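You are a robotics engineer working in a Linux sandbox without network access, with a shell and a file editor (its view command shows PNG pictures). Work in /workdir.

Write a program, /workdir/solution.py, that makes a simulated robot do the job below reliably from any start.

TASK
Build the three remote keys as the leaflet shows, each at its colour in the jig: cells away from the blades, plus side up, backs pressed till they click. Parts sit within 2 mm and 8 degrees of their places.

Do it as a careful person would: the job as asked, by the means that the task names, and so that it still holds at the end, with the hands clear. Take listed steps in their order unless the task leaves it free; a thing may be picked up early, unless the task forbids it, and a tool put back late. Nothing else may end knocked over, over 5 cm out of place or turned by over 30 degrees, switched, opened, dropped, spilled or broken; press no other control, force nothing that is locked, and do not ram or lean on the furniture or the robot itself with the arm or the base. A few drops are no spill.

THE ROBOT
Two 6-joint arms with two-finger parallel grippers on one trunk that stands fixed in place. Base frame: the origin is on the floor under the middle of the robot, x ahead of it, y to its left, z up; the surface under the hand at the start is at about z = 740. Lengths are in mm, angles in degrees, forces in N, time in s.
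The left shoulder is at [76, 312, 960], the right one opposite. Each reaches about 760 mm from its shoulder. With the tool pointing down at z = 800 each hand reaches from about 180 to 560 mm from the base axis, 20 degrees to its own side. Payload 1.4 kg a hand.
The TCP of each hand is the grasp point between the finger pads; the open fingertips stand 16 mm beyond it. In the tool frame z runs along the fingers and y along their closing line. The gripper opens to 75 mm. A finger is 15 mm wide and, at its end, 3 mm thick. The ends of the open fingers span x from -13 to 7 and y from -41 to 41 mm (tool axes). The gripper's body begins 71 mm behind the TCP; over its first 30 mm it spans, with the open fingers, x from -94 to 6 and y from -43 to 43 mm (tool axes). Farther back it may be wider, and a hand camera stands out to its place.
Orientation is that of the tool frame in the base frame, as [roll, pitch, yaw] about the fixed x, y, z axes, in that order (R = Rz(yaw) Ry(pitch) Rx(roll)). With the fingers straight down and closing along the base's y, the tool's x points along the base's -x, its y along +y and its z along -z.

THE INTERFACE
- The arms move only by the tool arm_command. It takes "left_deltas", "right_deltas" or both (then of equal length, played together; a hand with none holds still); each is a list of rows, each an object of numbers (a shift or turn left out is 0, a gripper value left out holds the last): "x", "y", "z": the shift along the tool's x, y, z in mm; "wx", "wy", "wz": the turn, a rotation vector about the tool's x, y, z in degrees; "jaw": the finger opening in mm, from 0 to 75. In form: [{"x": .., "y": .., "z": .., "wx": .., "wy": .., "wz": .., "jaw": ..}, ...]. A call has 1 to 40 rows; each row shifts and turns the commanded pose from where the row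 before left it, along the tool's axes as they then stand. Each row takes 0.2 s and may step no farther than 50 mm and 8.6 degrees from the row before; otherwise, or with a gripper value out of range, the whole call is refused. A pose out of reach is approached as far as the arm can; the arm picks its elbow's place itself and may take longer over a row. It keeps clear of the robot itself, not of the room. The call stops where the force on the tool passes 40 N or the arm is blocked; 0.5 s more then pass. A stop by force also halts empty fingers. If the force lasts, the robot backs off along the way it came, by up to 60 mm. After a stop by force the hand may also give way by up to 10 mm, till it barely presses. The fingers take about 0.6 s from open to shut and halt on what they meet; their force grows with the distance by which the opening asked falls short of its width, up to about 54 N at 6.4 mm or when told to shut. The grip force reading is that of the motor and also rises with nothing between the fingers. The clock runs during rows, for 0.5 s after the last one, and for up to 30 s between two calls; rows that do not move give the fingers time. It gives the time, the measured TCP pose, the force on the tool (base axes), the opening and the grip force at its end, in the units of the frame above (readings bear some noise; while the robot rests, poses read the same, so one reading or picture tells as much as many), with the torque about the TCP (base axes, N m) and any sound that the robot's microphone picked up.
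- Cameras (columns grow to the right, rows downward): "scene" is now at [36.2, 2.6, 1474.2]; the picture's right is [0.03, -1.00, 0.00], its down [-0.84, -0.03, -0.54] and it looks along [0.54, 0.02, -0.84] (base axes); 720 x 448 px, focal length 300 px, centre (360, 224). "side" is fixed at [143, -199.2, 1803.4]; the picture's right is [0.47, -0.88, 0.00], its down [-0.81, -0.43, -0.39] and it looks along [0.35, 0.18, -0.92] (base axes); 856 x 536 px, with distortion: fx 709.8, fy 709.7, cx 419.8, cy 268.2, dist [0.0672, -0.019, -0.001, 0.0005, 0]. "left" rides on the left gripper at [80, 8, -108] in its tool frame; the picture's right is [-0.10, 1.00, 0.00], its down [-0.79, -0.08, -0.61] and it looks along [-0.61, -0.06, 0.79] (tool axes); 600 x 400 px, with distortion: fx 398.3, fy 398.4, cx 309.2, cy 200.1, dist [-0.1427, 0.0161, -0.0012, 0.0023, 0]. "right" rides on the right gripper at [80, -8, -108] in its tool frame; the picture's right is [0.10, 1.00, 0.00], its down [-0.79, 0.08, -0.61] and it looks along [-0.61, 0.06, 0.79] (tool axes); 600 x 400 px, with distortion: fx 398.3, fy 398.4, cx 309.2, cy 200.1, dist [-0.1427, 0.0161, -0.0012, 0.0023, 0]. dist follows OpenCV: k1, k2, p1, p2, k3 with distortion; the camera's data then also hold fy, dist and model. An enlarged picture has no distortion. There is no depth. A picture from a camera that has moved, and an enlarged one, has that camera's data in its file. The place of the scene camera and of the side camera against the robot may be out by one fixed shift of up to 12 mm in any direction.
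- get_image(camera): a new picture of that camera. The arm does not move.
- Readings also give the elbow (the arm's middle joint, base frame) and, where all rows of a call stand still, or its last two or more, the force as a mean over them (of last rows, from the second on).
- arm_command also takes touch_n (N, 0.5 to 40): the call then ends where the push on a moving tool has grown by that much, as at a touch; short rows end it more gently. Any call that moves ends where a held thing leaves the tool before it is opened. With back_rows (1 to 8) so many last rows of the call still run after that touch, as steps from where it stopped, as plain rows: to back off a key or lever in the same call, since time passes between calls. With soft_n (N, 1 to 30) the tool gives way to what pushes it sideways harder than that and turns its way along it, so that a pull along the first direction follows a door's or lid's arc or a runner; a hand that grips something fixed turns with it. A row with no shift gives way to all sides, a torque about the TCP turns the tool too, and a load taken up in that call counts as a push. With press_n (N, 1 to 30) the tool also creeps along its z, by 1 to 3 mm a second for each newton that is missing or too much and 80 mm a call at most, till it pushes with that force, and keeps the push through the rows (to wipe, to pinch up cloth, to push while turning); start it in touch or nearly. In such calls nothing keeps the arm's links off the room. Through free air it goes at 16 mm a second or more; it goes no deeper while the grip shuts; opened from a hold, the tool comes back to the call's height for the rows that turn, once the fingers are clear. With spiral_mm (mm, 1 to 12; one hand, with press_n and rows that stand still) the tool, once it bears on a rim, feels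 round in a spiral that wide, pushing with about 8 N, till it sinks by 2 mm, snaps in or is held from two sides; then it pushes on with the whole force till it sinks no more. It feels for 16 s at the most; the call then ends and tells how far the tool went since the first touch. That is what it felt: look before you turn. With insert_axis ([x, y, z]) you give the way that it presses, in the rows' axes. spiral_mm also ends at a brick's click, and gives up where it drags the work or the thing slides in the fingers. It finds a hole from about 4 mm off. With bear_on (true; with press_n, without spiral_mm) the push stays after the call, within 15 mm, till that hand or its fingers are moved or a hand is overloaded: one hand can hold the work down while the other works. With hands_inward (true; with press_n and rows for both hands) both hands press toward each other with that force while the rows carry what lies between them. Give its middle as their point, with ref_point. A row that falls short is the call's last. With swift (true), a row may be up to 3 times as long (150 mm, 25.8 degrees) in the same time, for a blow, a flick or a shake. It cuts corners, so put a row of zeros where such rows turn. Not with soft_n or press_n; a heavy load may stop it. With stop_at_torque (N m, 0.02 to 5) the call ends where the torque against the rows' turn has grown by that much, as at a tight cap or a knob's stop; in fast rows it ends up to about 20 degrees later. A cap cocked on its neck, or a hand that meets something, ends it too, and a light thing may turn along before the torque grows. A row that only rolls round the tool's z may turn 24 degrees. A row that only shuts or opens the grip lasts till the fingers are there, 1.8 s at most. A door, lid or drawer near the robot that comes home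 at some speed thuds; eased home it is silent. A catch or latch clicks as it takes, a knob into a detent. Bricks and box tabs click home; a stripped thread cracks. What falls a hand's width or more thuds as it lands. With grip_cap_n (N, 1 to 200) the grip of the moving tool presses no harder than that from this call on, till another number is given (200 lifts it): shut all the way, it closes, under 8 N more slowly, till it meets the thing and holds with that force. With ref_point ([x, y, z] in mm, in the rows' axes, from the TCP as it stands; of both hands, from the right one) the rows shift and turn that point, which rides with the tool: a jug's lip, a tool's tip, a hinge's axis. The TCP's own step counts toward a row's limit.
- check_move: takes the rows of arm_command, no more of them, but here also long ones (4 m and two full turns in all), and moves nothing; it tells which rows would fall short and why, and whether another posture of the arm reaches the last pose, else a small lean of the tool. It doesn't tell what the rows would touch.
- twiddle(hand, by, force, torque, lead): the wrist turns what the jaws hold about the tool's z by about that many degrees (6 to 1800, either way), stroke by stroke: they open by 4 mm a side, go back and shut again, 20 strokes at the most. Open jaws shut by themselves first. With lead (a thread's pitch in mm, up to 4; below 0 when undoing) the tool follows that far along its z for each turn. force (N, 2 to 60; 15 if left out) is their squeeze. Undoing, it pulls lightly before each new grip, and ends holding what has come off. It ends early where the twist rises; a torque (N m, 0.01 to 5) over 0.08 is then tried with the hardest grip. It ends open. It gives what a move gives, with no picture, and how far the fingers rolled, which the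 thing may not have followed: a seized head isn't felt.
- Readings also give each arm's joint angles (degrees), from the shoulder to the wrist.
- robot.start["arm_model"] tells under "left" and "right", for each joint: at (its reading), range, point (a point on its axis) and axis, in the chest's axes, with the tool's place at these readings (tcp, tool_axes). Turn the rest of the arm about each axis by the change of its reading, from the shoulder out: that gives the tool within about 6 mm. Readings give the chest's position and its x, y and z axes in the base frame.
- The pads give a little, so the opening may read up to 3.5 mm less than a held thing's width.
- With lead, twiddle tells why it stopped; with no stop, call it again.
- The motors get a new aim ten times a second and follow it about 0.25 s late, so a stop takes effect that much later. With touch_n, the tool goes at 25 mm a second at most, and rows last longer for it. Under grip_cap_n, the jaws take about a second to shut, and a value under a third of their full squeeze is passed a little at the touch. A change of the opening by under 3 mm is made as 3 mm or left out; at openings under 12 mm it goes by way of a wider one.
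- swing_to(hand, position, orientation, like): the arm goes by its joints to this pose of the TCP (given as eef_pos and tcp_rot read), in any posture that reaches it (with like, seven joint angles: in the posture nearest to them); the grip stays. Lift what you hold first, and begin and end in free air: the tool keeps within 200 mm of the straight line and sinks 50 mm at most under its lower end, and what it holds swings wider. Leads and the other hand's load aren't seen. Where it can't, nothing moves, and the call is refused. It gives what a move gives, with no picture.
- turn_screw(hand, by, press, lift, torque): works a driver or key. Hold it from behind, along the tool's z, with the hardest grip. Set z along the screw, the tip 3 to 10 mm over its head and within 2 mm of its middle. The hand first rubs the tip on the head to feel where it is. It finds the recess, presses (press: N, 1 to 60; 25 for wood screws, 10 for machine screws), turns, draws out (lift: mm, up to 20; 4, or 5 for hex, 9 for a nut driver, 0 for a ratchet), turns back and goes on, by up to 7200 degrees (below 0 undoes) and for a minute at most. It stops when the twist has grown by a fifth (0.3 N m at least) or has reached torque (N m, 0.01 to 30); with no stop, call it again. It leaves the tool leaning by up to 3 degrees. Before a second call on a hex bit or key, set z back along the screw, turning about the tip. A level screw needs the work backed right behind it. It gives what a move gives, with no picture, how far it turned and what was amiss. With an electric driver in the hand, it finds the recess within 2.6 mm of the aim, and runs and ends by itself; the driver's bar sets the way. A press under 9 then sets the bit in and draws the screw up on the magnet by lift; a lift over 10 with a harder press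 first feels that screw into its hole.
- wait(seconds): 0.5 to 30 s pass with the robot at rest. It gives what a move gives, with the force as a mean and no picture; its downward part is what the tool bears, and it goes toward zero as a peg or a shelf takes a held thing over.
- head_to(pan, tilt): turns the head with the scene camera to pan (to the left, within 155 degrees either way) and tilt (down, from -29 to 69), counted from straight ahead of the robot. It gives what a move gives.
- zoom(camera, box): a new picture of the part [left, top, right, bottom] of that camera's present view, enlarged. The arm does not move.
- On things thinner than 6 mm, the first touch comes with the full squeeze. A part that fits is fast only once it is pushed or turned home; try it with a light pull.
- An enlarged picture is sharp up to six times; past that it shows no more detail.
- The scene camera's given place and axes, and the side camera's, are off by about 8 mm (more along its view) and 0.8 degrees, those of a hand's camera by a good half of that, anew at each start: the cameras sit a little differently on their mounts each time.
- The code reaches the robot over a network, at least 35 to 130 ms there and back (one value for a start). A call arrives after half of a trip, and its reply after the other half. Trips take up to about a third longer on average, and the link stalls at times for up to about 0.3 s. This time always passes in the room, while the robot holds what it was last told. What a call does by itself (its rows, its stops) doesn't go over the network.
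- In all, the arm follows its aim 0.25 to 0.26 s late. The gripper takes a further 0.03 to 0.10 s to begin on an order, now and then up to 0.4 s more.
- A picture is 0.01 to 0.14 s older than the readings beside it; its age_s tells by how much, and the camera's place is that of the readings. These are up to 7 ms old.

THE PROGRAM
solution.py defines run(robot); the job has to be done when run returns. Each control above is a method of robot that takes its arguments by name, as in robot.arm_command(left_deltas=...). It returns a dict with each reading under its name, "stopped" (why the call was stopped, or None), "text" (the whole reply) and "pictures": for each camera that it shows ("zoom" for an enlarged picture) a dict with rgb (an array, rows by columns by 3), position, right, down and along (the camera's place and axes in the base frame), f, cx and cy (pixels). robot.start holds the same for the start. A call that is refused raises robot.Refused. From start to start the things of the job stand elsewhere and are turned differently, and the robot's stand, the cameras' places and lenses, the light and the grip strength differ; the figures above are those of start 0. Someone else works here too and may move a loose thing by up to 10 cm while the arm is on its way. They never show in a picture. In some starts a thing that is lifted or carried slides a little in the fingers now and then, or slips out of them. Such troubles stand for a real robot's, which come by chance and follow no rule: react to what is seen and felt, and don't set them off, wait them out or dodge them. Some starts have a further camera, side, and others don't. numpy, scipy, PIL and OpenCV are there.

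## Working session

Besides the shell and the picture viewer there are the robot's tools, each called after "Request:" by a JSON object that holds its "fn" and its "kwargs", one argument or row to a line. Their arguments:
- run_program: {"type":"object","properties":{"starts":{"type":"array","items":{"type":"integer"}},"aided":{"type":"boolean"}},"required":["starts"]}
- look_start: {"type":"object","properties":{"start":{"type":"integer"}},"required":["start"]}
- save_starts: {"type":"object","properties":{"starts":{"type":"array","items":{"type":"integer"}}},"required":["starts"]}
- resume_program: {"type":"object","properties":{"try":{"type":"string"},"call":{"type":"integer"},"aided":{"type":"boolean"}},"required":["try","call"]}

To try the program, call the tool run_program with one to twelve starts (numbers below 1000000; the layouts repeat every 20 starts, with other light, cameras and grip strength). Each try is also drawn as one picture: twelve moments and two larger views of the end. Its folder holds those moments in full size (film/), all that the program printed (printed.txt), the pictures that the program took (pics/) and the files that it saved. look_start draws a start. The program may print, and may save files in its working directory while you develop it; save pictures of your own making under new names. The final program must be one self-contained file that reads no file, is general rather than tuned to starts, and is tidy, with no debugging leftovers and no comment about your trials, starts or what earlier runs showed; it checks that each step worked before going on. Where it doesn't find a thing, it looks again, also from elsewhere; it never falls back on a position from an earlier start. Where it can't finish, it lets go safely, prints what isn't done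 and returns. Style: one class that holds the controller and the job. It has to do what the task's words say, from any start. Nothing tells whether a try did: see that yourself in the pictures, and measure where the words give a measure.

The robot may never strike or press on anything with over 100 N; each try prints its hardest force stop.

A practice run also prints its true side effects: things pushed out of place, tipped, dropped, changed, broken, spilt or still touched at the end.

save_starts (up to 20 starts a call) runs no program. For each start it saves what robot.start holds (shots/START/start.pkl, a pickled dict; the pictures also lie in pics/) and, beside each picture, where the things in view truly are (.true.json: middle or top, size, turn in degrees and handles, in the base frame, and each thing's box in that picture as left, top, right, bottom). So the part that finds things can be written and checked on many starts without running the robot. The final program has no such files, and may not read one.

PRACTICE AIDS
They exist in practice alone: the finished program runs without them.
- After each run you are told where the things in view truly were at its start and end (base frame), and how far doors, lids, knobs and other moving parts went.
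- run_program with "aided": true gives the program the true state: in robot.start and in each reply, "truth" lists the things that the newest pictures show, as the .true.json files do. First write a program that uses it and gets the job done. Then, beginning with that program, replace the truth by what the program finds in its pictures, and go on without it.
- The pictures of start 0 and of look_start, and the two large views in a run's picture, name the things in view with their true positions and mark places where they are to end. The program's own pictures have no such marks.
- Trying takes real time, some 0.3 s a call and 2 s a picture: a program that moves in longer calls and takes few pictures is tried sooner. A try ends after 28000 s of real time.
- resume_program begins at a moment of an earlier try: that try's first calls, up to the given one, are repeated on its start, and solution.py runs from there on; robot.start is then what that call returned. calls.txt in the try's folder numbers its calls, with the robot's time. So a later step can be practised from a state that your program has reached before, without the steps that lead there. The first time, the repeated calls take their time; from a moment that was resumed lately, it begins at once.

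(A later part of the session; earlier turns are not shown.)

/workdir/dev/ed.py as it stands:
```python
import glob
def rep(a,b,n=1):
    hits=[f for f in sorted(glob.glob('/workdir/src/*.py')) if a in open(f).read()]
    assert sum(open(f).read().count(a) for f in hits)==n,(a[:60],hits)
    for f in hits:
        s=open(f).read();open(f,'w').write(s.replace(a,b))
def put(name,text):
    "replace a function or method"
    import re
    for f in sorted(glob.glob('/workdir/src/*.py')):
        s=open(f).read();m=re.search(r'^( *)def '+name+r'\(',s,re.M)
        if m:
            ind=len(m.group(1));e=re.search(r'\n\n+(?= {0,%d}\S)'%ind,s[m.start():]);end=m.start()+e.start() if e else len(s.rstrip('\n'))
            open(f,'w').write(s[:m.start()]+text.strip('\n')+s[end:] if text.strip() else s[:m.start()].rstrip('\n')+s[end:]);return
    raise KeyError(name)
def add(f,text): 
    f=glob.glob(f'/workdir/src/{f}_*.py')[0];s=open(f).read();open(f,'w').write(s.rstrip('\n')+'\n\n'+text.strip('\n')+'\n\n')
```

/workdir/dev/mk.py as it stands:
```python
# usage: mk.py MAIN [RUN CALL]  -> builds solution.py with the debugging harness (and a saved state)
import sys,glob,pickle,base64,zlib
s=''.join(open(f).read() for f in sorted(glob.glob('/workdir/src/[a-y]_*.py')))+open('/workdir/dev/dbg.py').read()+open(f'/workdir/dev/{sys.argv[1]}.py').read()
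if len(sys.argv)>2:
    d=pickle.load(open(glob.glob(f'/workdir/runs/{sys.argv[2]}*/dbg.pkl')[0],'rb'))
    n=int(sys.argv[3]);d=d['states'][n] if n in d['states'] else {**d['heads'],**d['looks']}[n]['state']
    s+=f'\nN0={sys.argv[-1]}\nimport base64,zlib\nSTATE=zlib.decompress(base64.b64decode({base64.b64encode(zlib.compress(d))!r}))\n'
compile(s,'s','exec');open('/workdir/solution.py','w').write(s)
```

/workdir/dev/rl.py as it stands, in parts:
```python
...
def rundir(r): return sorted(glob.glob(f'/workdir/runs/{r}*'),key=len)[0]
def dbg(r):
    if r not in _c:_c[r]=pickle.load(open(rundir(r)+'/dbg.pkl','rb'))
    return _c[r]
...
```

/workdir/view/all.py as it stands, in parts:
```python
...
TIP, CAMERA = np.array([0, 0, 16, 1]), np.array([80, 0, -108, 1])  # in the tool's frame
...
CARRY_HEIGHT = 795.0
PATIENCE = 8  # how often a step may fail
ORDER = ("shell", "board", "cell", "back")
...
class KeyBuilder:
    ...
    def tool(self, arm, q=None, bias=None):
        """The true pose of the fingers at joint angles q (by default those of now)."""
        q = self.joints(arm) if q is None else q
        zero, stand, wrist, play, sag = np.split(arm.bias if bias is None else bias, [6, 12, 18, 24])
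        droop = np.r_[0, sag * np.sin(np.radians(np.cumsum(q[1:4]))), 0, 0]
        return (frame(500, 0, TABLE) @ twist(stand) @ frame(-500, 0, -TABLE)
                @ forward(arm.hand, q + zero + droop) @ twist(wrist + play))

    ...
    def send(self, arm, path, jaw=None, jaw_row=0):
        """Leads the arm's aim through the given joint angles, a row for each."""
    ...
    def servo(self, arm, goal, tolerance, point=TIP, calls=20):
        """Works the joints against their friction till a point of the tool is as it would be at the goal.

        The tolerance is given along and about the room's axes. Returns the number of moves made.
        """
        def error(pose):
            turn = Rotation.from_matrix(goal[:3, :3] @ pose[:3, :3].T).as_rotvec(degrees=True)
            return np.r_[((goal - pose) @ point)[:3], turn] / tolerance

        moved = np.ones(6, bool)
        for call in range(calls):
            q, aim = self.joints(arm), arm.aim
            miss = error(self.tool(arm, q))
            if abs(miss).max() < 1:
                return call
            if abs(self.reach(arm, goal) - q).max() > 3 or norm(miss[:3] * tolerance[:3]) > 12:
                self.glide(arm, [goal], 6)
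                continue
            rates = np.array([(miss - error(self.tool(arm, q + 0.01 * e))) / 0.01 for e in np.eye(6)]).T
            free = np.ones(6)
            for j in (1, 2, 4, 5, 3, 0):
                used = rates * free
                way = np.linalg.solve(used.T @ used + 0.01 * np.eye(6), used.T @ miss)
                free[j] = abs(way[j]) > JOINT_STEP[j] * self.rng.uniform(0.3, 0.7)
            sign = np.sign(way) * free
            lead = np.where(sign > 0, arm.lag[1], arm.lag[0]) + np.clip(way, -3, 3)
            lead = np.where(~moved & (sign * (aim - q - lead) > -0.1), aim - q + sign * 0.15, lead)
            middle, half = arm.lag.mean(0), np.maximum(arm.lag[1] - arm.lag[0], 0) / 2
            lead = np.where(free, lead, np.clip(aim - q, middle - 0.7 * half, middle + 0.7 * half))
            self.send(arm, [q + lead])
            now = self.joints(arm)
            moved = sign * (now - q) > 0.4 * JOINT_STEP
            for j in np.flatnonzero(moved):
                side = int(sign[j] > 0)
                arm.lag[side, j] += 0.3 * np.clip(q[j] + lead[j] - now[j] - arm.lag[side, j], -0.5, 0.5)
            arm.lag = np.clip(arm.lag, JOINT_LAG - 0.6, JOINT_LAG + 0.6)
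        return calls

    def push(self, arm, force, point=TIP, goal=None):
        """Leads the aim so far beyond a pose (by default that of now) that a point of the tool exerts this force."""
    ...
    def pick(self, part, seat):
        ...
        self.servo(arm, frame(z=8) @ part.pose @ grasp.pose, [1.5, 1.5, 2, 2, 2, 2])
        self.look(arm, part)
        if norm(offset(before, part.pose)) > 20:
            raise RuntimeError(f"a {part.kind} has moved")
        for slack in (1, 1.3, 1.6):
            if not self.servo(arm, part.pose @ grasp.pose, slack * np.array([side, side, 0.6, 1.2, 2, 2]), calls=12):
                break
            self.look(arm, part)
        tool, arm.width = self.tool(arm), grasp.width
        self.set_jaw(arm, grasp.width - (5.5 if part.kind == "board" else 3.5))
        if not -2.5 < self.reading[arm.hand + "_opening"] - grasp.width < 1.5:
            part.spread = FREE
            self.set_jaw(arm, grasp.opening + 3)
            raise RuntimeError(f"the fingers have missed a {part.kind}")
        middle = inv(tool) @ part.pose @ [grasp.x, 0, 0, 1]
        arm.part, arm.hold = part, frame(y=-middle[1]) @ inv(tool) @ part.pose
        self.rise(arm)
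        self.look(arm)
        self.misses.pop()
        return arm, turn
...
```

View /workdir/view/a.png

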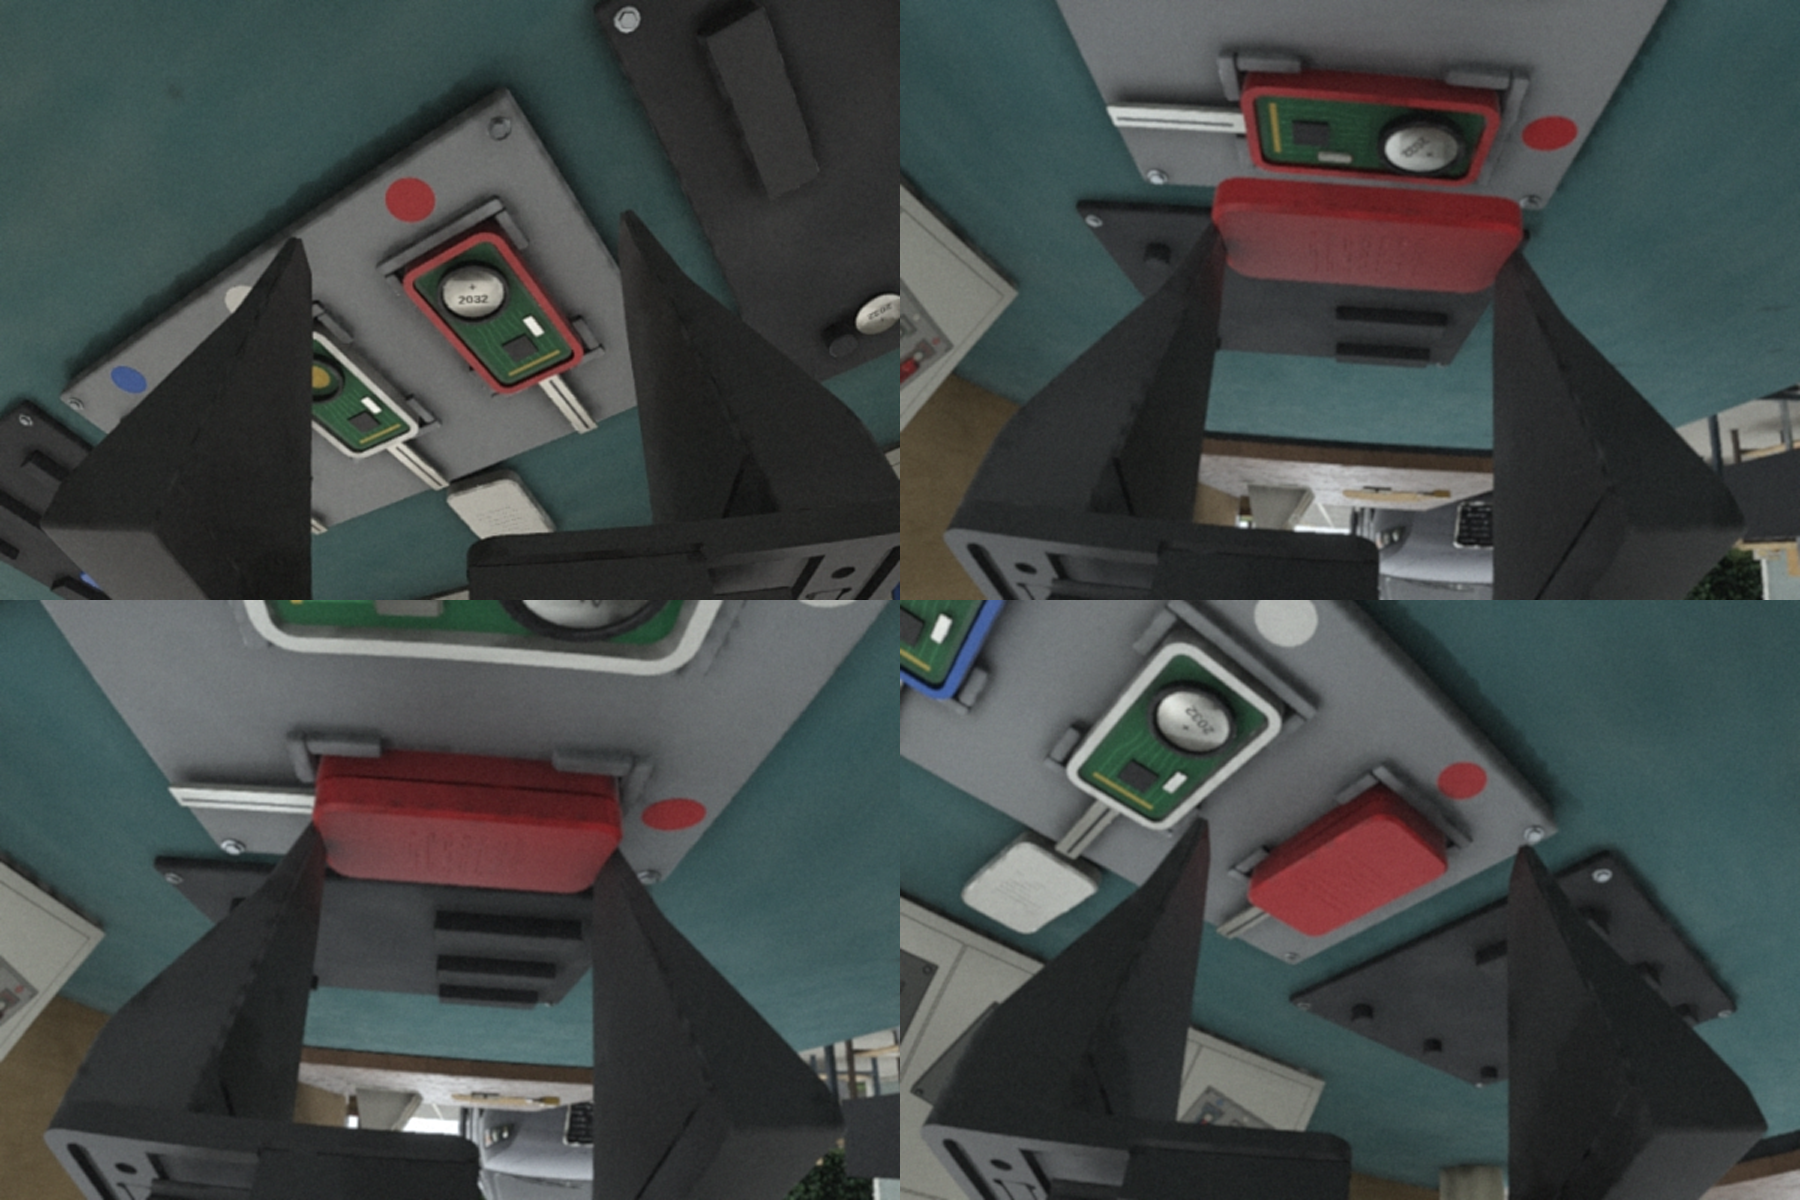

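```bash
cd /workdir/dev && cp -r ../src bak/src_v8 && cat > _e.py <<'E'
from ed import *
rep('''        The tolerance is given along and about the room's axes. Returns the number of moves made.
''','''        The tolerance is given along and about the room's axes. A hand that comes down on something eases off and
        stays there. Returns the number of moves made.
''')
rep('''            if abs(miss).max() < 1:
                return call
            if abs(self.reach''','''            if abs(miss).max() < 1:
                return call
            descent = max(-miss[2] * tolerance[2], 0)
            if call > 1 and descent > HELD_UP and self.reading[arm.hand + "_ft_force"][2] > 4.5:
                self.push(arm, [0, 0, 0])
                return call
            if abs(self.reach''')
rep('''            sign = np.sign(way) * free
            lead = np.where(sign > 0, arm.lag[1], arm.lag[0]) + np.clip(way, -3, 3)
''','''            sign, way = np.sign(way) * free, np.clip(way, -3, 3) * free
            lead = np.where(sign > 0, arm.lag[1], arm.lag[0]) + way
''')
rep('''            self.send(arm, [q + lead])
''','''            self.send(arm, np.linspace(q + lead - way, q + lead, 2 + int(descent / 4))[1:])
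''')
rep('''        tool, arm.width = self.tool(arm), grasp.width
''','''        tool, arm.width = self.tool(arm), grasp.width
        if ((tool - part.pose @ grasp.pose) @ TIP)[2] > HELD_UP:
            raise RuntimeError(f"the fingers don't get down to a {part.kind}")
''')
rep('''PATIENCE = 8''','''HELD_UP = 2.5  # a hand that stays this far above its goal rests on something
PATIENCE = 8''')
E
python3 _e.py; cd ..; diff -r dev/bak/src_v8 src; python3 dev/mk.py m3; sed -n 1,200p dev/dbg.py | grep -n "INJECT" -B12 -A22 | head -90
```

```text
diff -r dev/bak/src_v8/d_see.py src/d_see.py
24a25
> HELD_UP = 2.5  # a hand that stays this far above its goal rests on something
diff -r dev/bak/src_v8/f_move.py src/f_move.py
107c107,108
<         The tolerance is given along and about the room's axes. Returns the number of moves made.
---
>         The tolerance is given along and about the room's axes. A hand that comes down on something eases off and
>         stays there. Returns the number of moves made.
118a120,123
>             descent = max(-miss[2] * tolerance[2], 0)
>             if call > 1 and descent > HELD_UP and self.reading[arm.hand + "_ft_force"][2] > 4.5:
>                 self.push(arm, [0, 0, 0])
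>                 return call
128,129c133,134
<             sign = np.sign(way) * free
<             lead = np.where(sign > 0, arm.lag[1], arm.lag[0]) + np.clip(way, -3, 3)
---
>             sign, way = np.sign(way) * free, np.clip(way, -3, 3) * free
>             lead = np.where(sign > 0, arm.lag[1], arm.lag[0]) + way
133c138
<             self.send(arm, [q + lead])
---
>             self.send(arm, np.linspace(q + lead - way, q + lead, 2 + int(descent / 4))[1:])
diff -r dev/bak/src_v8/h_job.py src/h_job.py
39a40,41
>         if ((tool - part.pose @ grasp.pose) @ TIP)[2] > HELD_UP:
>             raise RuntimeError(f"the fingers don't get down to a {part.kind}")
```

```bash
cd /workdir && cat dev/mk.py | head -70; cat dev/m2.py 2>/dev/null
```

```text
# usage: mk.py MAIN [RUN CALL]  -> builds solution.py with the debugging harness (and a saved state)
import sys,glob,pickle,base64,zlib
s=''.join(open(f).read() for f in sorted(glob.glob('/workdir/src/[a-y]_*.py')))+open('/workdir/dev/dbg.py').read()+open(f'/workdir/dev/{sys.argv[1]}.py').read()
if len(sys.argv)>2:
    d=pickle.load(open(glob.glob(f'/workdir/runs/{sys.argv[2]}*/dbg.pkl')[0],'rb'))
    n=int(sys.argv[3]);d=d['states'][n] if n in d['states'] else {**d['heads'],**d['looks']}[n]['state']
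    s+=f'\nN0={sys.argv[-1]}\nimport base64,zlib\nSTATE=zlib.decompress(base64.b64decode({base64.b64encode(zlib.compress(d))!r}))\n'
compile(s,'s','exec');open('/workdir/solution.py','w').write(s)
def main(k):
    k.restore(STATE);k.prepare=lambda:None;k.build()
```

```bash
cd /workdir && python3 dev/mk.py m2 071_start232 839 839; grep -n "^ *839\|^ *840" runs/071_start232/calls.txt | cut -c1-150
```

```text
839:839 852.9 s zoom
840:840 858.5 s arm_command
```

Request:
{"fn": "resume_program", "kwargs": {
  "try": "071_start232",
  "call": 839,
  "aided": true
}}

```text
start 232: the program ran to its end; ended at 1420 s after 595 calls; force stops 0; side effects: none; picture: runs/072_start232/film.png
truly, at the start (base frame, mm): key shell middle [501.0, 129.0, 759.0], turned -87.0 degrees; circuit board middle [481.0, -302.0, 759.0], turned -91.0 degrees; coin cell middle [592.0, 184.0, 754.0], turned -85.0 degrees; key shell middle [507.0, 65.0, 759.0], turned -88.0 degrees; circuit board middle [484.0, -371.0, 759.0], turned -98.0 degrees; coin cell middle [582.0, 129.0, 748.0], turned -86.0 degrees; key shell middle [512.0, 193.0, 759.0], turned -98.0 degrees; circuit board middle [483.0, -424.0, 759.0], turned -91.0 degrees; coin cell middle [598.0, 53.0, 757.0], turned -91.0 degrees; key back middle [688.0, -320.0, 744.0], turned 166.0 degrees; key back middle [578.0, -193.0, 756.0], turned -50.0 degrees; key back middle [570.0, -367.0, 754.0], turned -91.0 degrees
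truly, at the end (base frame, mm): key shell middle [525.0, -47.0, 756.0], turned -91.0 degrees; circuit board middle [503.0, -123.0, 759.0], turned -91.0 degrees; coin cell middle [487.0, -197.0, 760.0], turned 84.0 degrees; key shell middle [524.0, -122.0, 756.0], turned -91.0 degrees; circuit board middle [503.0, -198.0, 759.0], turned -91.0 degrees; coin cell middle [490.0, -46.0, 760.0], turned -111.0 degrees; key shell middle [523.0, -197.0, 756.0], turned -91.0 degrees; circuit board middle [505.0, -46.0, 759.0], turned -91.0 degrees; coin cell middle [488.0, -123.0, 760.0], turned -129.0 degrees; key back middle [505.0, -47.0, 763.0], turned -91.0 degrees; key back middle [504.0, -122.0, 763.0], turned -91.0 degrees; key back middle [503.0, -197.0, 763.0], turned -91.0 degrees
fit_part: the fingers don't get down to a cell
fit_part: the white back doesn't click
fit_part: the white back doesn't click
```

```bash
cd /workdir && dev/sm 072; dev/lg 072_start232 839 1500 | cut -c1-200 | grep -v "plan\|INK" | head -210
```

```text
== 072_start232 |839 ceW !863 the fingers don't get down to a cell |874 ceW N (953 sl4.6 xy-0.8,-0.7 0.98/0.92) |954 ceB SD N (1058 sl4.7 xy-1.2,-0.5 0.94/0.99) |1069 baR SD P11 |1158 baW T1189:2.9[-5.0 -5.1 1.8] !1199 the white back doesn't click SD |1219 ceW N |1246 baW !1288 the white back doesn't click SD |1308 ceW (1310 sl3.9 xy-0.8,-0.7 0.96/0.91) N (1323 sl3.8 xy-0.8,-0.8 1.0/0.98) |1334 baB P11 |1383 baW P11 (1424 sl9.2 xy0.1,-0.5 0.75/0.91) END 1424
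839 FIT_PART cell white
839 PICK cell9 
841 look l cam 0.70/1014/2 jump 1.5 0.3 cell 0.90 [574.9 15.7 740.0 0 0 -103.3]F
844 look l cam 0.63/923/2 jump 1.3 0.2 cell 0.97 [575.0 15.6 740.0 0 0 -103.3]F
849 servo 5 left [0.7 -0.3 -0.5 0 0.1 0.1] F [-6.0 3.0 1.1]
850 look l cam 0.62/918/2 jump 0.5 0.1 cell 0.96 [575.0 15.6 740.0 0 0 -103.3]F
853 servo 2 left [-0.2 -0.6 5.8 -0.3 0 -0.0] F [1.7 1.5 1.5]
854 look l cam 0.58/906/2 jump 0.4 0.1 cell 0.90 [575.1 15.6 740.0 0 0 -103.3]F
858 servo 3 left [0.2 -1.1 6.1 -0.2 0.1 -0.1] F [-1.6 1.7 0.3]
859 look l cam 0.59/890/2 jump 0.4 0.1 cell 0.89 [575.1 15.6 740.0 0 0 -103.3]F
862 servo 2 left [0.7 -1.1 6.7 -0.4 0 -0.1] F [0.8 -0.8 0.6]
863 look l cam 0.59/906/2 jump 0.5 0.1 cell 0.92 [575.1 15.5 740.0 0 0 -103.3]F
863 TROUBLE pick the fingers don't get down to a cell
863 TROUBLE fit_part the fingers don't get down to a cell
863 RECOVER
863 SURVEY
874 FIT_PART cell white
874 PICK cell9 
876 look r cam 0.88/109/1 jump 2.1 0.3 cell 0.94 [575.0 15.3 740.0 0 0 -103.3]F
879 look r cam 0.87/136/1 jump 2.8 0.3 cell 0.93 [574.8 15.4 740.0 0 0 -103.3]F
883 servo 4 left [-1.1 0 -1.6 0 0.1 -0.1] F [-6.1 -3.3 -0.5]
884 look r cam 0.87/168/1 jump 0.7 0 cell 0.96 [574.8 15.3 740.0 0 0 -103.3]F
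896 servo 12 left [1.0 0.3 1.9 0.1 -0.3 -0.0] F [-0.6 -0.9 4.3]
897 look r cam 0.82/175/1 jump 0.6 0.1 cell 0.92 [574.8 15.3 740.0 0 0 -103.3]F
906 servo 8 left [1.4 1.0 3.3 0.3 -0.4 0.0] F [5.4 2.1 2.3]
907 look r cam 0.79/178/1 jump 0.9 0.1 cell 0.90 [574.8 15.4 740.0 0 0 -103.3]F
919 servo 12 left [0.9 0.5 2.2 0.1 -0.1 0.0] F [-1.9 -1.0 2.8]
920 look r cam 0.81/176/1 jump 0.4 0.1 cell 0.85 [574.8 15.3 740.0 0 0 -103.3]F
921 jaw 16.5 18.3 21.2
923 look r cam 0.83/74/1 jump 1.3 0.1 held 0.91 [-3.7 0.1 -20.3 -2.3 -29.4 -175.2] at [566.1 2.2 784.4 -0.1 0.2 -119.5]
924 INSERT right white 225
925 look r cam 0.85/764/1 jump 1.3 0.2 held 0.78 [-3.8 0.2 -20.3 -2.3 -29.6 -175.2] at [493.1 -125.0 792.5 -0.6 -0.5 -135.5]
927 look r cam 0.85/685/1 jump 0.3 0.1 held 0.76 [-3.8 0.2 -20.3 -2.3 -29.8 -175.2] at [501.3 -118.7 771.3 -0.2 -0.4 -135.7]
935 servo 8 left [-0.1 -0.3 -0.1 0.5 0.4 0.2] F [-2.9 0.1 0.7]
936 look r cam 0.84/670/1 jump 0.2 0.1 held 0.83 [-3.7 0.2 -20.3 -2.3 -30.0 -175.2] at [501.5 -118.6 764.3 -0.5 -0.1 -135.5]
936 servo 0 left [-0.1 -0.2 0 0.3 0.4 0.2] F [-2.9 0.1 0.7]
936 LET_GO right 3
937 jaw 23.0 23.4 0.1
940 look r cam 0.88/735/1 jump 0.3 0.2
940 SEATED? cell [-0.1 -0.4 -0.2 0 2.5] flat [-0.3 -0.6 -0.0] 0.95 0.98
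941 NUDGE right cell9 white False 11
944 look r cam 0.85/823/1 jump 1.0 0.2
946 servo 2 left [-0.7 -0.2 -1.0 0.1 0.2 0.2] F [-4.2 -1.1 0.8]
949 rubbed [0.3 -0.2 3.5]
953 look r cam 0.88/725/1 jump 1.3 0.2
953 SEATED? cell [-1.8 -1.2 1.7 0 4.6] flat [-0.8 -0.7 0.0] 0.98 0.92
954 FIT_PART cell blue
954 PICK cell11 
957 look l cam 0.87/103/1 jump 1.1 0.4 cell 0.89 [607.1 188.0 753.8 0.6 52.3 -163.0]
959 look l cam 0.94/80/1 jump 1.1 0.1 cell 0.98 [607.1 187.8 754.0 0.7 52.1 -163.0]
961 look l cam 0.91/71/1 jump 0.8 0 cell 0.88 [607.0 188.0 754.0 0.7 52.1 -163.0]
964 servo 3 left [0.3 0.2 1.9 0 -0.1 0.0] F [-1.1 0.8 -0.7]
965 look l cam 0.86/71/1 jump 0.9 0.1 cell 0.87 [607.0 187.9 754.0 0.7 52.1 -163.0]
971 servo 6 left [-1.0 0.4 -0.3 0.2 0.4 -0.1] F [-1.0 0.7 -0.8]
972 look l cam 0.68/71/2 jump 0.8 0.1 cell 0.53 [607.0 187.9 754.0 0.7 52.1 -163.0]
981 servo 9 left [-0.1 0.9 0.2 0 0.1 0.2] F [9.0 -2.8 -1.7]
982 look l cam 0.62/70/2 jump 1.0 0.1 cell 0.37 [606.9 188.0 753.9 0.7 52.1 -163.0]
982 servo 0 left [0 -0.1 -0.1 0 0.2 0.2] F [9.0 -2.8 -1.7]
983 jaw 16.5 18.3 16.3
985 look l cam 0.87/38/1 jump 0.6 0.1 held 0.72 [4.1 0.1 -14.6 0.1 30.2 179.9] at [598.8 186.5 798.3 0.8 52.2 -163.0]
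985 SET_DOWN left 
987 look l cam 0.96/118/1 jump 1.3 0.2 held 0.95 [4.4 0.1 -17.5 -9.5 24.2 165.4] at [373.4 -61.0 800.7 -3.8 -5.3 17.1]
989 servo 2 left [0.3 0.3 0.1 0.1 0.2 -0.1] F [2.5 -7.7 -2.4]
990 look l cam 0.74/40/1 jump 1.2 0.3 held 0.85 [4.4 0.1 -17.5 -9.5 24.2 165.4] at [383.2 -48.0 752.5 0 0.4 30.1]
996 servo 6 left [0.1 0.1 2.1 0.2 -0.1 -0.5] F [0.5 -0.5 2.2]
996 LET_GO left 8
997 jaw 28.0 28.5 0.0
1001 look r cam 0.91/345/1 jump 1.3 0.2 cell 1.00 [384.5 -47.1 740.0 0 0.0 29.8]F
1001 PICK cell11 
1003 look r cam 0.93/323/1 jump 0.4 0.2 cell 1.00 [384.5 -47.1 740.0 0 0.0 29.8]F
1006 look r cam 0.89/206/1 jump 0.5 0.1 cell 0.99 [384.5 -47.1 740.0 0 0.0 29.8]F
1007 servo 1 left [-0.4 -0.5 0.2 0.1 0.2 -0.1] F [0.3 0.5 1.0]
1008 look r cam 0.97/143/1 jump 0.3 0.1 cell 0.97 [384.5 -47.1 740.0 0 0.0 29.8]F
1014 servo 6 left [-1.1 -1.1 0.3 -0.3 0.2 -0.1] F [1.2 -0.5 1.0]
1015 look r cam 0.92/120/1 jump 0.3 0 cell 0.84 [384.5 -47.1 740.0 0 0.0 29.8]F
1015 servo 0 left [-0.9 -1.2 0.5 -0.3 0.2 -0.1] F [1.2 -0.5 1.0]
1016 jaw 16.5 18.3 17.2
1018 look r cam 0.88/454/1 jump 0.8 0.3 held 0.79 [1.4 0 -16.7 0.2 -0.3 -9.9] at [386.2 -46.5 793.6 0.1 -0.3 29.8]
1019 INSERT right blue 0
1020 look r cam 0.85/875/1 jump 1.4 0.1 held 0.76 [1.4 0 -16.7 0.2 -0.2 -9.9] at [503.3 -194.5 797.7 0 0 0.4]
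1022 look r cam 0.86/652/1 jump 0.1 0.1 held 0.82 [1.4 0 -16.7 0.1 -0.2 -9.9] at [501.8 -193.8 771.1 0 -0.1 0.3]
1032 servo 10 left [0.3 0.2 0.3 0 0.1 -0.1] F [5.3 1.0 -0.1]
1033 look r cam 0.86/603/1 jump 0.7 0.1 held 0.78 [1.4 0 -16.8 0.1 -0.2 -9.9] at [502.7 -193.0 765.1 0.1 0.1 0.2]
1036 servo 3 left [0.1 0.1 0.8 0.1 0.1 -0.0] F [5.5 0.7 -0.1]
1037 look r cam 0.87/600/1 jump 0.3 0 held 0.75 [1.4 0 -16.8 0.1 -0.2 -9.9] at [502.5 -193.7 765.0 0.1 0.1 0.2]
1037 servo 0 left [0.2 -0.2 0.7 0.1 0.1 -0.0] F [5.5 0.7 -0.1]
1037 LET_GO right 3
1038 jaw 23.0 22.6 0.0
1041 look r cam 0.85/659/1 jump 0.1 0.1
1041 SEATED? cell [-0.9 -0.4 0.8 0 1.5] flat [-0.3 -0.2 -0.0] 0.99 0.99
1042 NUDGE right cell11 blue False 11
1045 look r cam 0.84/858/1 jump 0.5 0.1
1051 servo 6 left [1.1 0.1 0.9 0 0.1 -0.1] F [3.4 1.3 -1.1]
1054 rubbed [-0.7 -0.4 2.9]
1058 look r cam 0.85/658/1 jump 0.6 0.2
1058 SEATED? cell [-2.0 -0.7 1.3 0 4.7] flat [-1.2 -0.5 0.0] 0.94 0.99
1059 SURVEY
1069 FIT_PART back red
1069 PICK back6 
1071 look r cam 0.89/78/1 jump 1.0 0.7 back 0.89 [700.8 -316.7 740.0 0 0 76.1]F
1073 look r cam 0.75/79/1 jump 0.8 0.4 back 0.75 [701.0 -316.9 740.0 0 0 76.0]F
1079 servo 6 left [1.0 0 -0.8 -0.1 0 0.2] F [-4.9 1.0 -0.5]
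1080 look r cam 0.78/79/1 jump 1.2 0.1 back 0.74 [700.8 -316.9 740.0 0 0 76.0]F
1092 servo 12 left [0.9 -0.1 0.5 0.1 0.2 0.1] F [0.9 0.3 0.0]
1093 look r cam 0.77/79/1 jump 1.3 0.2 back 0.74 [701.0 -316.8 740.0 0 0 76.0]F
1093 servo 0 left [0.1 -0.2 -0.7 0.1 0.4 0.1] F [0.9 0.3 0.0]
1094 jaw 64.5 67.1 27.4
1096 look r cam 0.00/0/0 jump 0.2 0.4 held 0.85 [-7.3 0 -17.9 39.1 0.1 89.9] at [681.4 -310.3 785.7 -1.1 -0.2 76.3]
1096 SET_DOWN right 
1098 look r cam 0.87/79/1 jump 1.1 0.5 held 0.81 [-7.2 0 -17.8 38.9 0.1 89.9] at [385.4 -19.4 787.6 -0.8 0.2 178.4]
1100 servo 2 left [-2.8 -1.0 -1.8 -0.1 0.8 0.2] F [-0.1 0.6 -0.6]
1101 look r cam 0.75/44/1 jump 0.3 0.1 held 0.81 [-7.3 0 -17.9 38.9 0.1 89.9] at [382.0 1.0 750.2 0.1 -0.9 179.0]
1102 servo 1 left [-0.7 0 0.7 0.2 0.3 0.4] F [1.2 -0.8 2.1]
1102 LET_GO right 8
1103 jaw 76.0 74.9 0.0
1107 look l cam 0.85/251/1 jump 0.4 0.1 back 0.73 [384.4 3.2 740.0 0 0.0 179.5]F
1107 PICK back6 
1110 look r cam 0.82/589/1 jump 1.1 0.4 back 0.98 [384.4 3.0 740.0 0 0 179.5]F
1112 look r cam 0.83/349/1 jump 0.3 0.2 back 0.95 [384.3 3.0 740.0 0 0.0 179.5]F
1114 servo 2 left [-0.9 -0.9 -1.7 0.1 0.3 0.0] F [-4.3 -3.2 0.1]
1115 look r cam 0.87/207/1 jump 0.2 0.1 back 0.92 [384.3 3.2 740.0 0 0.0 179.4]F
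1118 servo 3 left [-0.2 1.2 -0.3 0.2 0 0.3] F [-1.4 -2.8 0.0]
1119 look r cam 0.86/164/1 jump 0.4 0.1 back 0.89 [384.3 3.2 740.0 0 0.0 179.4]F
1119 servo 0 left [0.1 1.0 -0.2 0.2 0.1 0.3] F [-1.4 -2.8 0.0]
1120 jaw 34.5 37.1 27.0
1122 look r cam 0.79/542/1 jump 0.8 0.1 held 0.93 [-3.6 0 -19.8 0.2 -14.8 179.8] at [375.9 3.2 788.8 -0.1 0.2 179.7]
1123 INSERT right red 180
1124 look r cam 0.89/461/1 jump 0.6 0.3 held 0.84 [-3.6 0 -19.8 0.2 -14.8 179.8] at [514.9 -45.2 793.5 0.3 0.5 178.6]
1126 look r cam 0.84/399/1 jump 0.5 0.1 held 0.77 [-3.7 0 -19.8 0.2 -14.8 179.8] at [519.1 -44.7 768.8 0.3 -0.4 178.6]
1126 SNAP_ON right red 180
1126 TUCK_IN right red 180
1133 servo 7 left [0.2 0 0.9 0 -0.1 -0.0] F [5.1 2.0 -0.5]
1134 look r cam 0.82/382/1 jump 1.0 0.1 held 0.83 [-3.7 0 -19.9 0.2 -14.9 179.8] at [520.8 -42.4 765.9 -1.9 0.9 178.7]
1139 servo 5 left [0.1 0 -1.0 0.1 0.1 -0.1] F [5.2 3.3 -0.4]
1140 look r cam 0.80/388/1 jump 0.6 0.2 held 0.76 [-3.6 0 -19.9 0.2 -14.9 179.8] at [519.4 -43.2 763.4 -1.8 0.7 178.8]
1140 servo 0 left [-0.3 -0.3 -1.3 0 0.2 -0.2] F [5.2 3.3 -0.4]
1141 servo 1 left [0.1 0 -1.0 0.1 0 -0.1] F [-0.7 -0.2 -0.6]
1142 look r cam 0.81/373/1 jump 0.7 0.1 held 0.72 [-3.6 0 -19.9 0.2 -14.9 179.8] at [520.1 -42.5 760.7 -2.0 1.0 178.8]
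1147 tucked 2.1 [-1.6 -2.0 2.4]
1149 jaw 30.0 37.1 55.7
1150 push 8 [-6.4 -3.4 6.9]
1151 SOUND heard: snap ['stopped', 'text', 'time', 'chest position', 'chest axes', 'head pan, tilt', 'heard', 'truth', 'pictures']
1151 pressed 11 [2.6 1.7 10.9]
1152 push 17 [0.5 0.8 15.8]
1154 look r cam 0.81/373/1 jump 0.4 0 held 0.66 [-3.6 0 -19.9 0.2 -14.8 179.9] at [518.8 -43.4 758.3 -0.2 0.3 179.0]
1154 LET_GO right 12
1155 jaw 50.0 49.9 0.1
1158 look r cam 0.90/484/1 jump 0.7 0.1
1158 SEATED? shell [0.5 -0.1 -0.6 0.1 0.4] flat [-0.1 -0.5 0.1] 0.99 0.96
1158 FIT_PART back white
1158 PICK back7 
1160 look r cam 0.86/551/1 jump 0.9 0.1 back 0.98 [380.5 -147.5 740.0 0 0 -1.3]F
1162 look r cam 0.82/204/1 jump 0.6 0.1 back 0.95 [380.6 -147.5 740.0 0 0 -1.3]F
1163 servo 1 left [-1.2 0.3 -0.5 -0.2 0.2 0.1] F [0.2 -0.2 2.0]
1164 look r cam 0.89/161/1 jump 0.7 0.2 back 0.89 [380.6 -147.5 740.0 0 0 -1.3]F
1166 servo 2 left [-0.5 -0.4 0.1 0 0.4 -0.2] F [-3.0 -1.9 -0.7]
1167 look r cam 0.86/122/1 jump 0.3 0.1 back 0.84 [380.6 -147.4 740.0 0 0 -1.3]F
1167 servo 0 left [-0.3 -0.5 0.3 0 0.4 -0.2] F [-3.0 -1.9 -0.7]
1168 jaw 34.5 37.1 27.6
1170 look r cam 0.82/370/1 jump 0.2 0.2 held 0.85 [-2.4 0 -20.6 0.1 9.5 0.2] at [377.0 -145.5 791.0 0.3 -0.8 -1.1]
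1171 INSERT right white 0
1172 look r cam 0.85/490/1 jump 0.6 0.1 held 0.88 [-2.4 0 -20.7 0 9.6 0.1] at [515.3 -118.4 792.1 -0.2 -0.1 -1.1]
1174 look r cam 0.83/493/1 jump 0.2 0 held 0.93 [-2.4 0 -20.7 0 9.7 0.1] at [520.7 -118.6 770.3 -0.1 -0.3 -1.3]
1174 SNAP_ON right white 0
1174 TUCK_IN right white 0
1177 servo 3 left [0.2 0.2 0.4 -0.1 -0.2 0.1] F [2.6 1.0 -0.9]
1178 look r cam 0.83/507/1 jump 0.6 0.1 held 0.87 [-2.4 0 -20.7 0 9.7 0.1] at [518.2 -117.7 765.3 1.7 -1.1 -0.9]
1178 servo 0 left [0.4 -0.2 0.6 -0.1 -0.2 0.1] F [2.6 1.0 -0.9]
1181 servo 3 left [2.4 0.7 1.7 0 -0.6 0.2] F [-3.6 -1.5 1.4]
1182 look r cam 0.83/505/1 jump 0.2 0.1 held 0.88 [-2.4 0 -20.7 0 9.7 0.1] at [520.2 -116.7 762.8 1.9 -1.5 -0.7]
1189 tucked 2.9 [-5.0 -5.1 1.8]
1191 jaw 30.0 37.1 56.2
1192 push 8 [-1.9 -0.4 7.3]
1193 push 11 [-0.2 0.4 12.6]
1194 push 14 [-2.5 -1.4 12.2]
1195 push 17 [-3.2 -0.8 15.2]
1196 push 20 [-5.2 -2.0 17.1]
1197 push 23 [-0.3 -0.5 20.9]
1199 look r cam 0.80/504/1 jump 0.4 0 held 0.91 [-2.4 0 -20.7 0 9.7 0.1] at [513.5 -121.1 759.6 -1.6 0.5 -0.9]
1199 TROUBLE snap_on the white back doesn't click
1199 TROUBLE insert the white back doesn't click
1199 TROUBLE fit_part the white back doesn't click
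1199 RECOVER
1199 SET_DOWN right 
1202 look r cam 0.82/450/1 jump 0.3 0.2 held 0.95 [-2.4 0 -20.7 0 9.7 0.1] at [380.5 -47.1 792.4 0.2 0.2 -0.7]
1203 servo 1 left [-0.7 -2.2 -0.2 0 0.3 -0.1] F [-3.1 -0.4 3.4]
1204 look r cam 0.83/163/1 jump 0.5 0.1 held 0.97 [-2.4 0 -20.7 0 9.7 0.1] at [383.3 -50.1 751.4 -0.1 0.4 -1.2]
1205 servo 1 left [-1.2 -1.6 -0.1 -0.2 0.5 -0.1] F [-1.2 -1.7 3.0]
1205 LET_GO right 8
1206 jaw 46.0 46.0 0.1
1209 look r cam 0.90/289/1 jump 0.6 0.4 back 0.83 [382.8 -49.5 740.0 0 0 -1.1]F
1209 SURVEY
1219 FIT_PART cell white
1221 look r cam 0.88/661/1 jump 2.2 0.4
1221 SEATED? cell [-0.6 -0.6 0 0 3.1] flat [-0.8 -0.8 0.0] 0.98 1.00
1222 NUDGE right cell9 white False 11
1225 look r cam 0.88/602/1 jump 2.1 0.3
1228 servo 3 left [-0.6 0.8 -0.5 0.2 0.2 -0.0] F [8.6 3.5 -2.2]
1231 rubbed [0.9 0.5 3.2]
1235 look r cam 0.89/664/1 jump 0.7 0.2
1235 SEATED? cell [-1.1 -0.9 0.6 0 3.4] flat [-0.8 -0.7 0.0] 0.97 0.99
1236 SURVEY
1246 FIT_PART back white
1246 PICK back7 
1248 look r cam 0.83/411/1 jump 0.6 0.1 back 1.00 [382.7 -49.4 740.0 0 0 -1.1]F
1250 look r cam 0.81/224/1 jump 0.2 0.1 back 0.98 [382.7 -49.3 740.0 0 0 -1.1]F
1251 servo 1 left [-0.8 0.6 0.2 0.3 0.2 -0.0] F [-1.5 -0.9 2.2]
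1252 look r cam 0.86/196/1 jump 0.4 0.1 back 0.96 [382.7 -49.3 740.0 0 0 -1.1]F
1253 servo 1 left [-0.7 1.1 0.1 0.2 0.2 0.2] F [-0.1 -0.4 1.5]
1254 look r cam 0.88/151/1 jump 0.2 0.1 back 0.90 [382.8 -49.4 740.0 0 0 -1.1]F
```

```bash
cd /workdir && dev/lg 072_start232 1255 1290 | cut -c1-200 | grep -v "plan\|INK"; dev/lg 072_start232 1383 1430 | cut -c1-200 | grep -v "plan\|INK"; cd dev; export OMP_NUM_THREADS=1; cat > _a.py <<'E'
from rl import *
import sys
r='072_start232';D=dbg(r)
last={}
E=[(n,L.get('truth')) for n,L in D['looks'].items()]+[(n,L.get('truth')) for n,L in D['heads'].items()]
for n,T in sorted(E,key=lambda e:e[0]):
    for t in T or []:
        c0=np.array(t['centre'])
        if abs(c0[1]+122)<15 and 460<c0[0]<540 and c0[2]<775 and n>1100:
            s=(tuple(map(float,c0)),t.get('tilt'),t.get('turn',t.get('yaw')))
            if last.get(t['name'])!=s: print(n,t['name'],s);last[t['name']]=s
im=[cv2.resize(cv2.imread(f'{rundir(r)}/r{n:04d}.png')[60:260,150:450],None,fx=3,fy=3,interpolation=cv2.INTER_CUBIC) for n in (1178,1182,1199,1288)]
cv2.imwrite('/workdir/view/a.png',np.vstack([np.hstack(im[:2]),np.hstack(im[2:])]))
E
python3 _a.py
```

```text
1255 jaw 34.5 37.4 27.6
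1257 look r cam 0.82/442/1 jump 0.4 0.1 held 0.92 [-1.6 0 -20.1 -0.2 9.8 -0.1] at [378.0 -46.7 792.0 0.2 -0.5 -0.8]
1258 INSERT right white 0
1259 look r cam 0.86/511/1 jump 0.6 0.2 held 0.82 [-1.5 0 -20.0 -0.1 9.7 -0.2] at [513.5 -119.7 793.0 -0.2 -0.3 -1.6]
1261 look r cam 0.85/511/1 jump 0.3 0.1 held 0.88 [-1.6 0 -20.0 -0.1 9.7 -0.2] at [518.7 -117.7 770.5 -0.2 -0.3 -1.4]
1261 SNAP_ON right white 0
1261 TUCK_IN right white 0
1263 servo 2 left [-0.5 -0.6 -0.7 -0.4 0.1 -0.1] F [-0.4 0.5 -0.9]
1264 look r cam 0.82/511/1 jump 0.3 0.1 held 0.89 [-1.6 0 -20.0 -0.1 9.7 -0.2] at [517.0 -119.0 764.0 1.3 -0.7 -1.1]
1269 servo 5 left [0 0.1 -0.3 -0.1 0.1 0.1] F [-1.0 -0.7 -1.0]
1270 look r cam 0.82/514/1 jump 0.4 0.2 held 0.88 [-1.5 0 -20.0 -0.2 9.8 -0.2] at [517.7 -118.3 764.5 1.7 -0.7 -1.1]
1270 servo 0 left [0.2 -0.2 -0.2 -0.1 0.2 -0.1] F [-1.0 -0.7 -1.0]
1272 servo 2 left [1.2 -0.2 0.8 0.1 -0.2 -0.2] F [4.6 2.3 -1.0]
1273 look r cam 0.82/509/1 jump 1.0 0.1 held 0.85 [-1.6 0 -19.9 -0.1 9.8 -0.1] at [518.4 -117.2 761.9 1.9 -1.1 -1.1]
1277 tucked 1.7 [-4.2 -2.8 2.2]
1279 jaw 30.0 37.1 55.4
1280 push 8 [1.5 0.9 8.0]
1281 push 11 [-0.7 -0.9 10.2]
1282 push 14 [-2.0 -0.1 15.2]
1283 push 17 [-2.8 -0.6 14.5]
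1284 push 20 [2.6 0.9 19.7]
1285 push 23 [-1.2 0.3 21.7]
1286 push 26 [-0.5 1.1 23.7]
1288 look r cam 0.81/494/1 jump 0.2 0.1 held 0.86 [-1.6 0 -19.9 -0.2 9.3 -0.1] at [512.8 -121.0 759.2 -1.0 -0.2 -0.6]
1288 TROUBLE snap_on the white back doesn't click
1288 TROUBLE insert the white back doesn't click
1288 TROUBLE fit_part the white back doesn't click
1288 RECOVER
1288 SET_DOWN right 
1383 look r cam 0.87/296/1 jump 0.6 0.2
1383 SEATED? shell [0 -0.6 -0.6 0.3 0.5] flat [-0.5 -0.8 0.4] 0.88 0.89
1383 FIT_PART back white
1383 PICK back7 
1385 look r cam 0.85/332/1 jump 0.8 0.4 back 0.99 [383.2 -46.9 740.0 0 0 -1.1]F
1387 look r cam 0.88/176/1 jump 0.3 0.1 back 0.99 [383.2 -46.9 740.0 0 0 -1.0]F
1389 servo 2 left [-1.4 -0.7 -2.0 0 0.4 -0.1] F [1.6 0.5 -2.3]
1390 look r cam 0.87/161/1 jump 0.6 0.1 back 0.91 [383.3 -46.9 740.0 0 0 -1.0]F
1392 servo 2 left [-0.1 -0.8 -0.5 0.1 0.2 0.1] F [1.4 0.2 -1.6]
1393 look r cam 0.86/149/1 jump 0.5 0 back 0.88 [383.3 -47.0 740.0 0 0 -0.9]F
1393 servo 0 left [0.3 -1.1 -0.4 0.1 0.1 0.0] F [1.4 0.2 -1.6]
1394 jaw 34.5 37.4 27.6
1396 look r cam 0.85/282/1 jump 0.4 0.1 held 0.94 [-2.6 0 -19.6 -0.1 9.9 0.0] at [377.9 -47.0 791.0 0.4 -0.6 -0.8]
1397 INSERT right white 0
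1398 look r cam 0.89/305/1 jump 0.4 0.2 held 0.89 [-2.6 0 -19.6 0 9.8 -0.0] at [511.1 -121.0 795.2 -0.3 0 -1.5]
1400 look r cam 0.83/313/1 jump 0.2 0.1 held 0.87 [-2.6 0 -19.6 0 9.8 -0.0] at [515.2 -119.5 770.1 -0.4 0.3 -1.4]
1400 SNAP_ON right white 0
1400 TUCK_IN right white 0
1404 servo 4 left [-0.6 0.1 1.2 0 -0.2 -0.1] F [3.8 0.6 -1.4]
1405 look r cam 0.82/304/1 jump 0.8 0.1 held 0.86 [-2.6 0 -19.6 0 9.8 0.0] at [517.6 -118.3 766.3 1.8 -1.2 -1.2]
1405 servo 0 left [0.1 -0.2 1.6 0 -0.3 -0.2] F [3.8 0.6 -1.4]
1408 servo 3 left [0.7 0.4 1.4 0 -0.3 -0.1] F [1.6 0.3 0.1]
1409 look r cam 0.77/302/1 jump 0.5 0.1 held 0.88 [-2.6 0 -19.6 0 9.9 0.0] at [518.0 -118.0 762.3 1.7 -1.1 -1.1]
1413 tucked 1.7 [-1.3 -2.3 1.7]
1415 jaw 30.0 37.1 55.7
1416 push 8 [3.5 1.7 8.9]
1417 SOUND heard: snap ['stopped', 'text', 'time', 'chest position', 'chest axes', 'head pan, tilt', 'heard', 'truth', 'pictures']
1417 pressed 11 [-0.9 -0.7 8.9]
1418 push 17 [4.5 0.3 16.1]
1420 look r cam 0.79/288/1 jump 1.0 0.2 held 0.77 [-2.6 0 -19.6 0 9.9 -0.0] at [517.2 -118.3 758.2 0.3 -0.5 -1.0]
1420 LET_GO right 12
1421 jaw 50.0 49.9 0.1
1424 look r cam 0.87/271/1 jump 0.9 0.1
1424 SEATED? shell [3.0 0 -0.6 3.3 9.2] flat [0.1 -0.5 -0.2] 0.75 0.91
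1424 SURVEY
1101 circuit board ((504.0, -122.0, 759.0), 0, -91.0)
1101 key shell ((524.0, -122.0, 756.0), 0, -91.0)
1101 coin cell ((488.0, -122.0, 760.0), 0, -129.0)
1178 coin cell ((489.0, -122.0, 760.0), 0, -129.0)
1178 key back ((505.0, -121.0, 770.0), 2, -91.0)
1182 coin cell ((489.0, -122.0, 760.0), 0, -128.0)
1182 key back ((507.0, -120.0, 767.0), 2, -91.0)
1199 circuit board ((503.0, -123.0, 758.0), 0, -91.0)
1199 coin cell ((488.0, -123.0, 759.0), 0, -128.0)
1199 key back ((500.0, -124.0, 764.0), 2, -91.0)
1202 circuit board ((503.0, -123.0, 759.0), 0, -91.0)
1202 coin cell ((488.0, -123.0, 760.0), 0, -129.0)
1235 circuit board ((504.0, -123.0, 759.0), 0, -91.0)
1235 coin cell ((488.0, -123.0, 760.0), 0, -128.0)
1264 key back ((504.0, -123.0, 769.0), 1, -91.0)
1270 key back ((504.0, -122.0, 769.0), 2, -91.0)
1273 circuit board ((503.0, -123.0, 760.0), 8, -91.0)
1273 coin cell ((488.0, -123.0, 761.0), 8, -129.0)
1273 key back ((505.0, -121.0, 767.0), 2, -91.0)
1288 circuit board ((504.0, -123.0, 758.0), 0, -91.0)
1288 coin cell ((488.0, -123.0, 759.0), 0, -128.0)
1288 key back ((499.0, -124.0, 764.0), 1, -91.0)
1291 circuit board ((503.0, -123.0, 759.0), 0, -91.0)
1291 coin cell ((488.0, -123.0, 760.0), 0, -128.0)
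1323 coin cell ((488.0, -123.0, 760.0), 0, -129.0)
1405 key back ((504.0, -122.0, 771.0), 2, -91.0)
1409 key back ((505.0, -122.0, 767.0), 2, -91.0)
1420 key back ((504.0, -122.0, 763.0), 0, -91.0)
```

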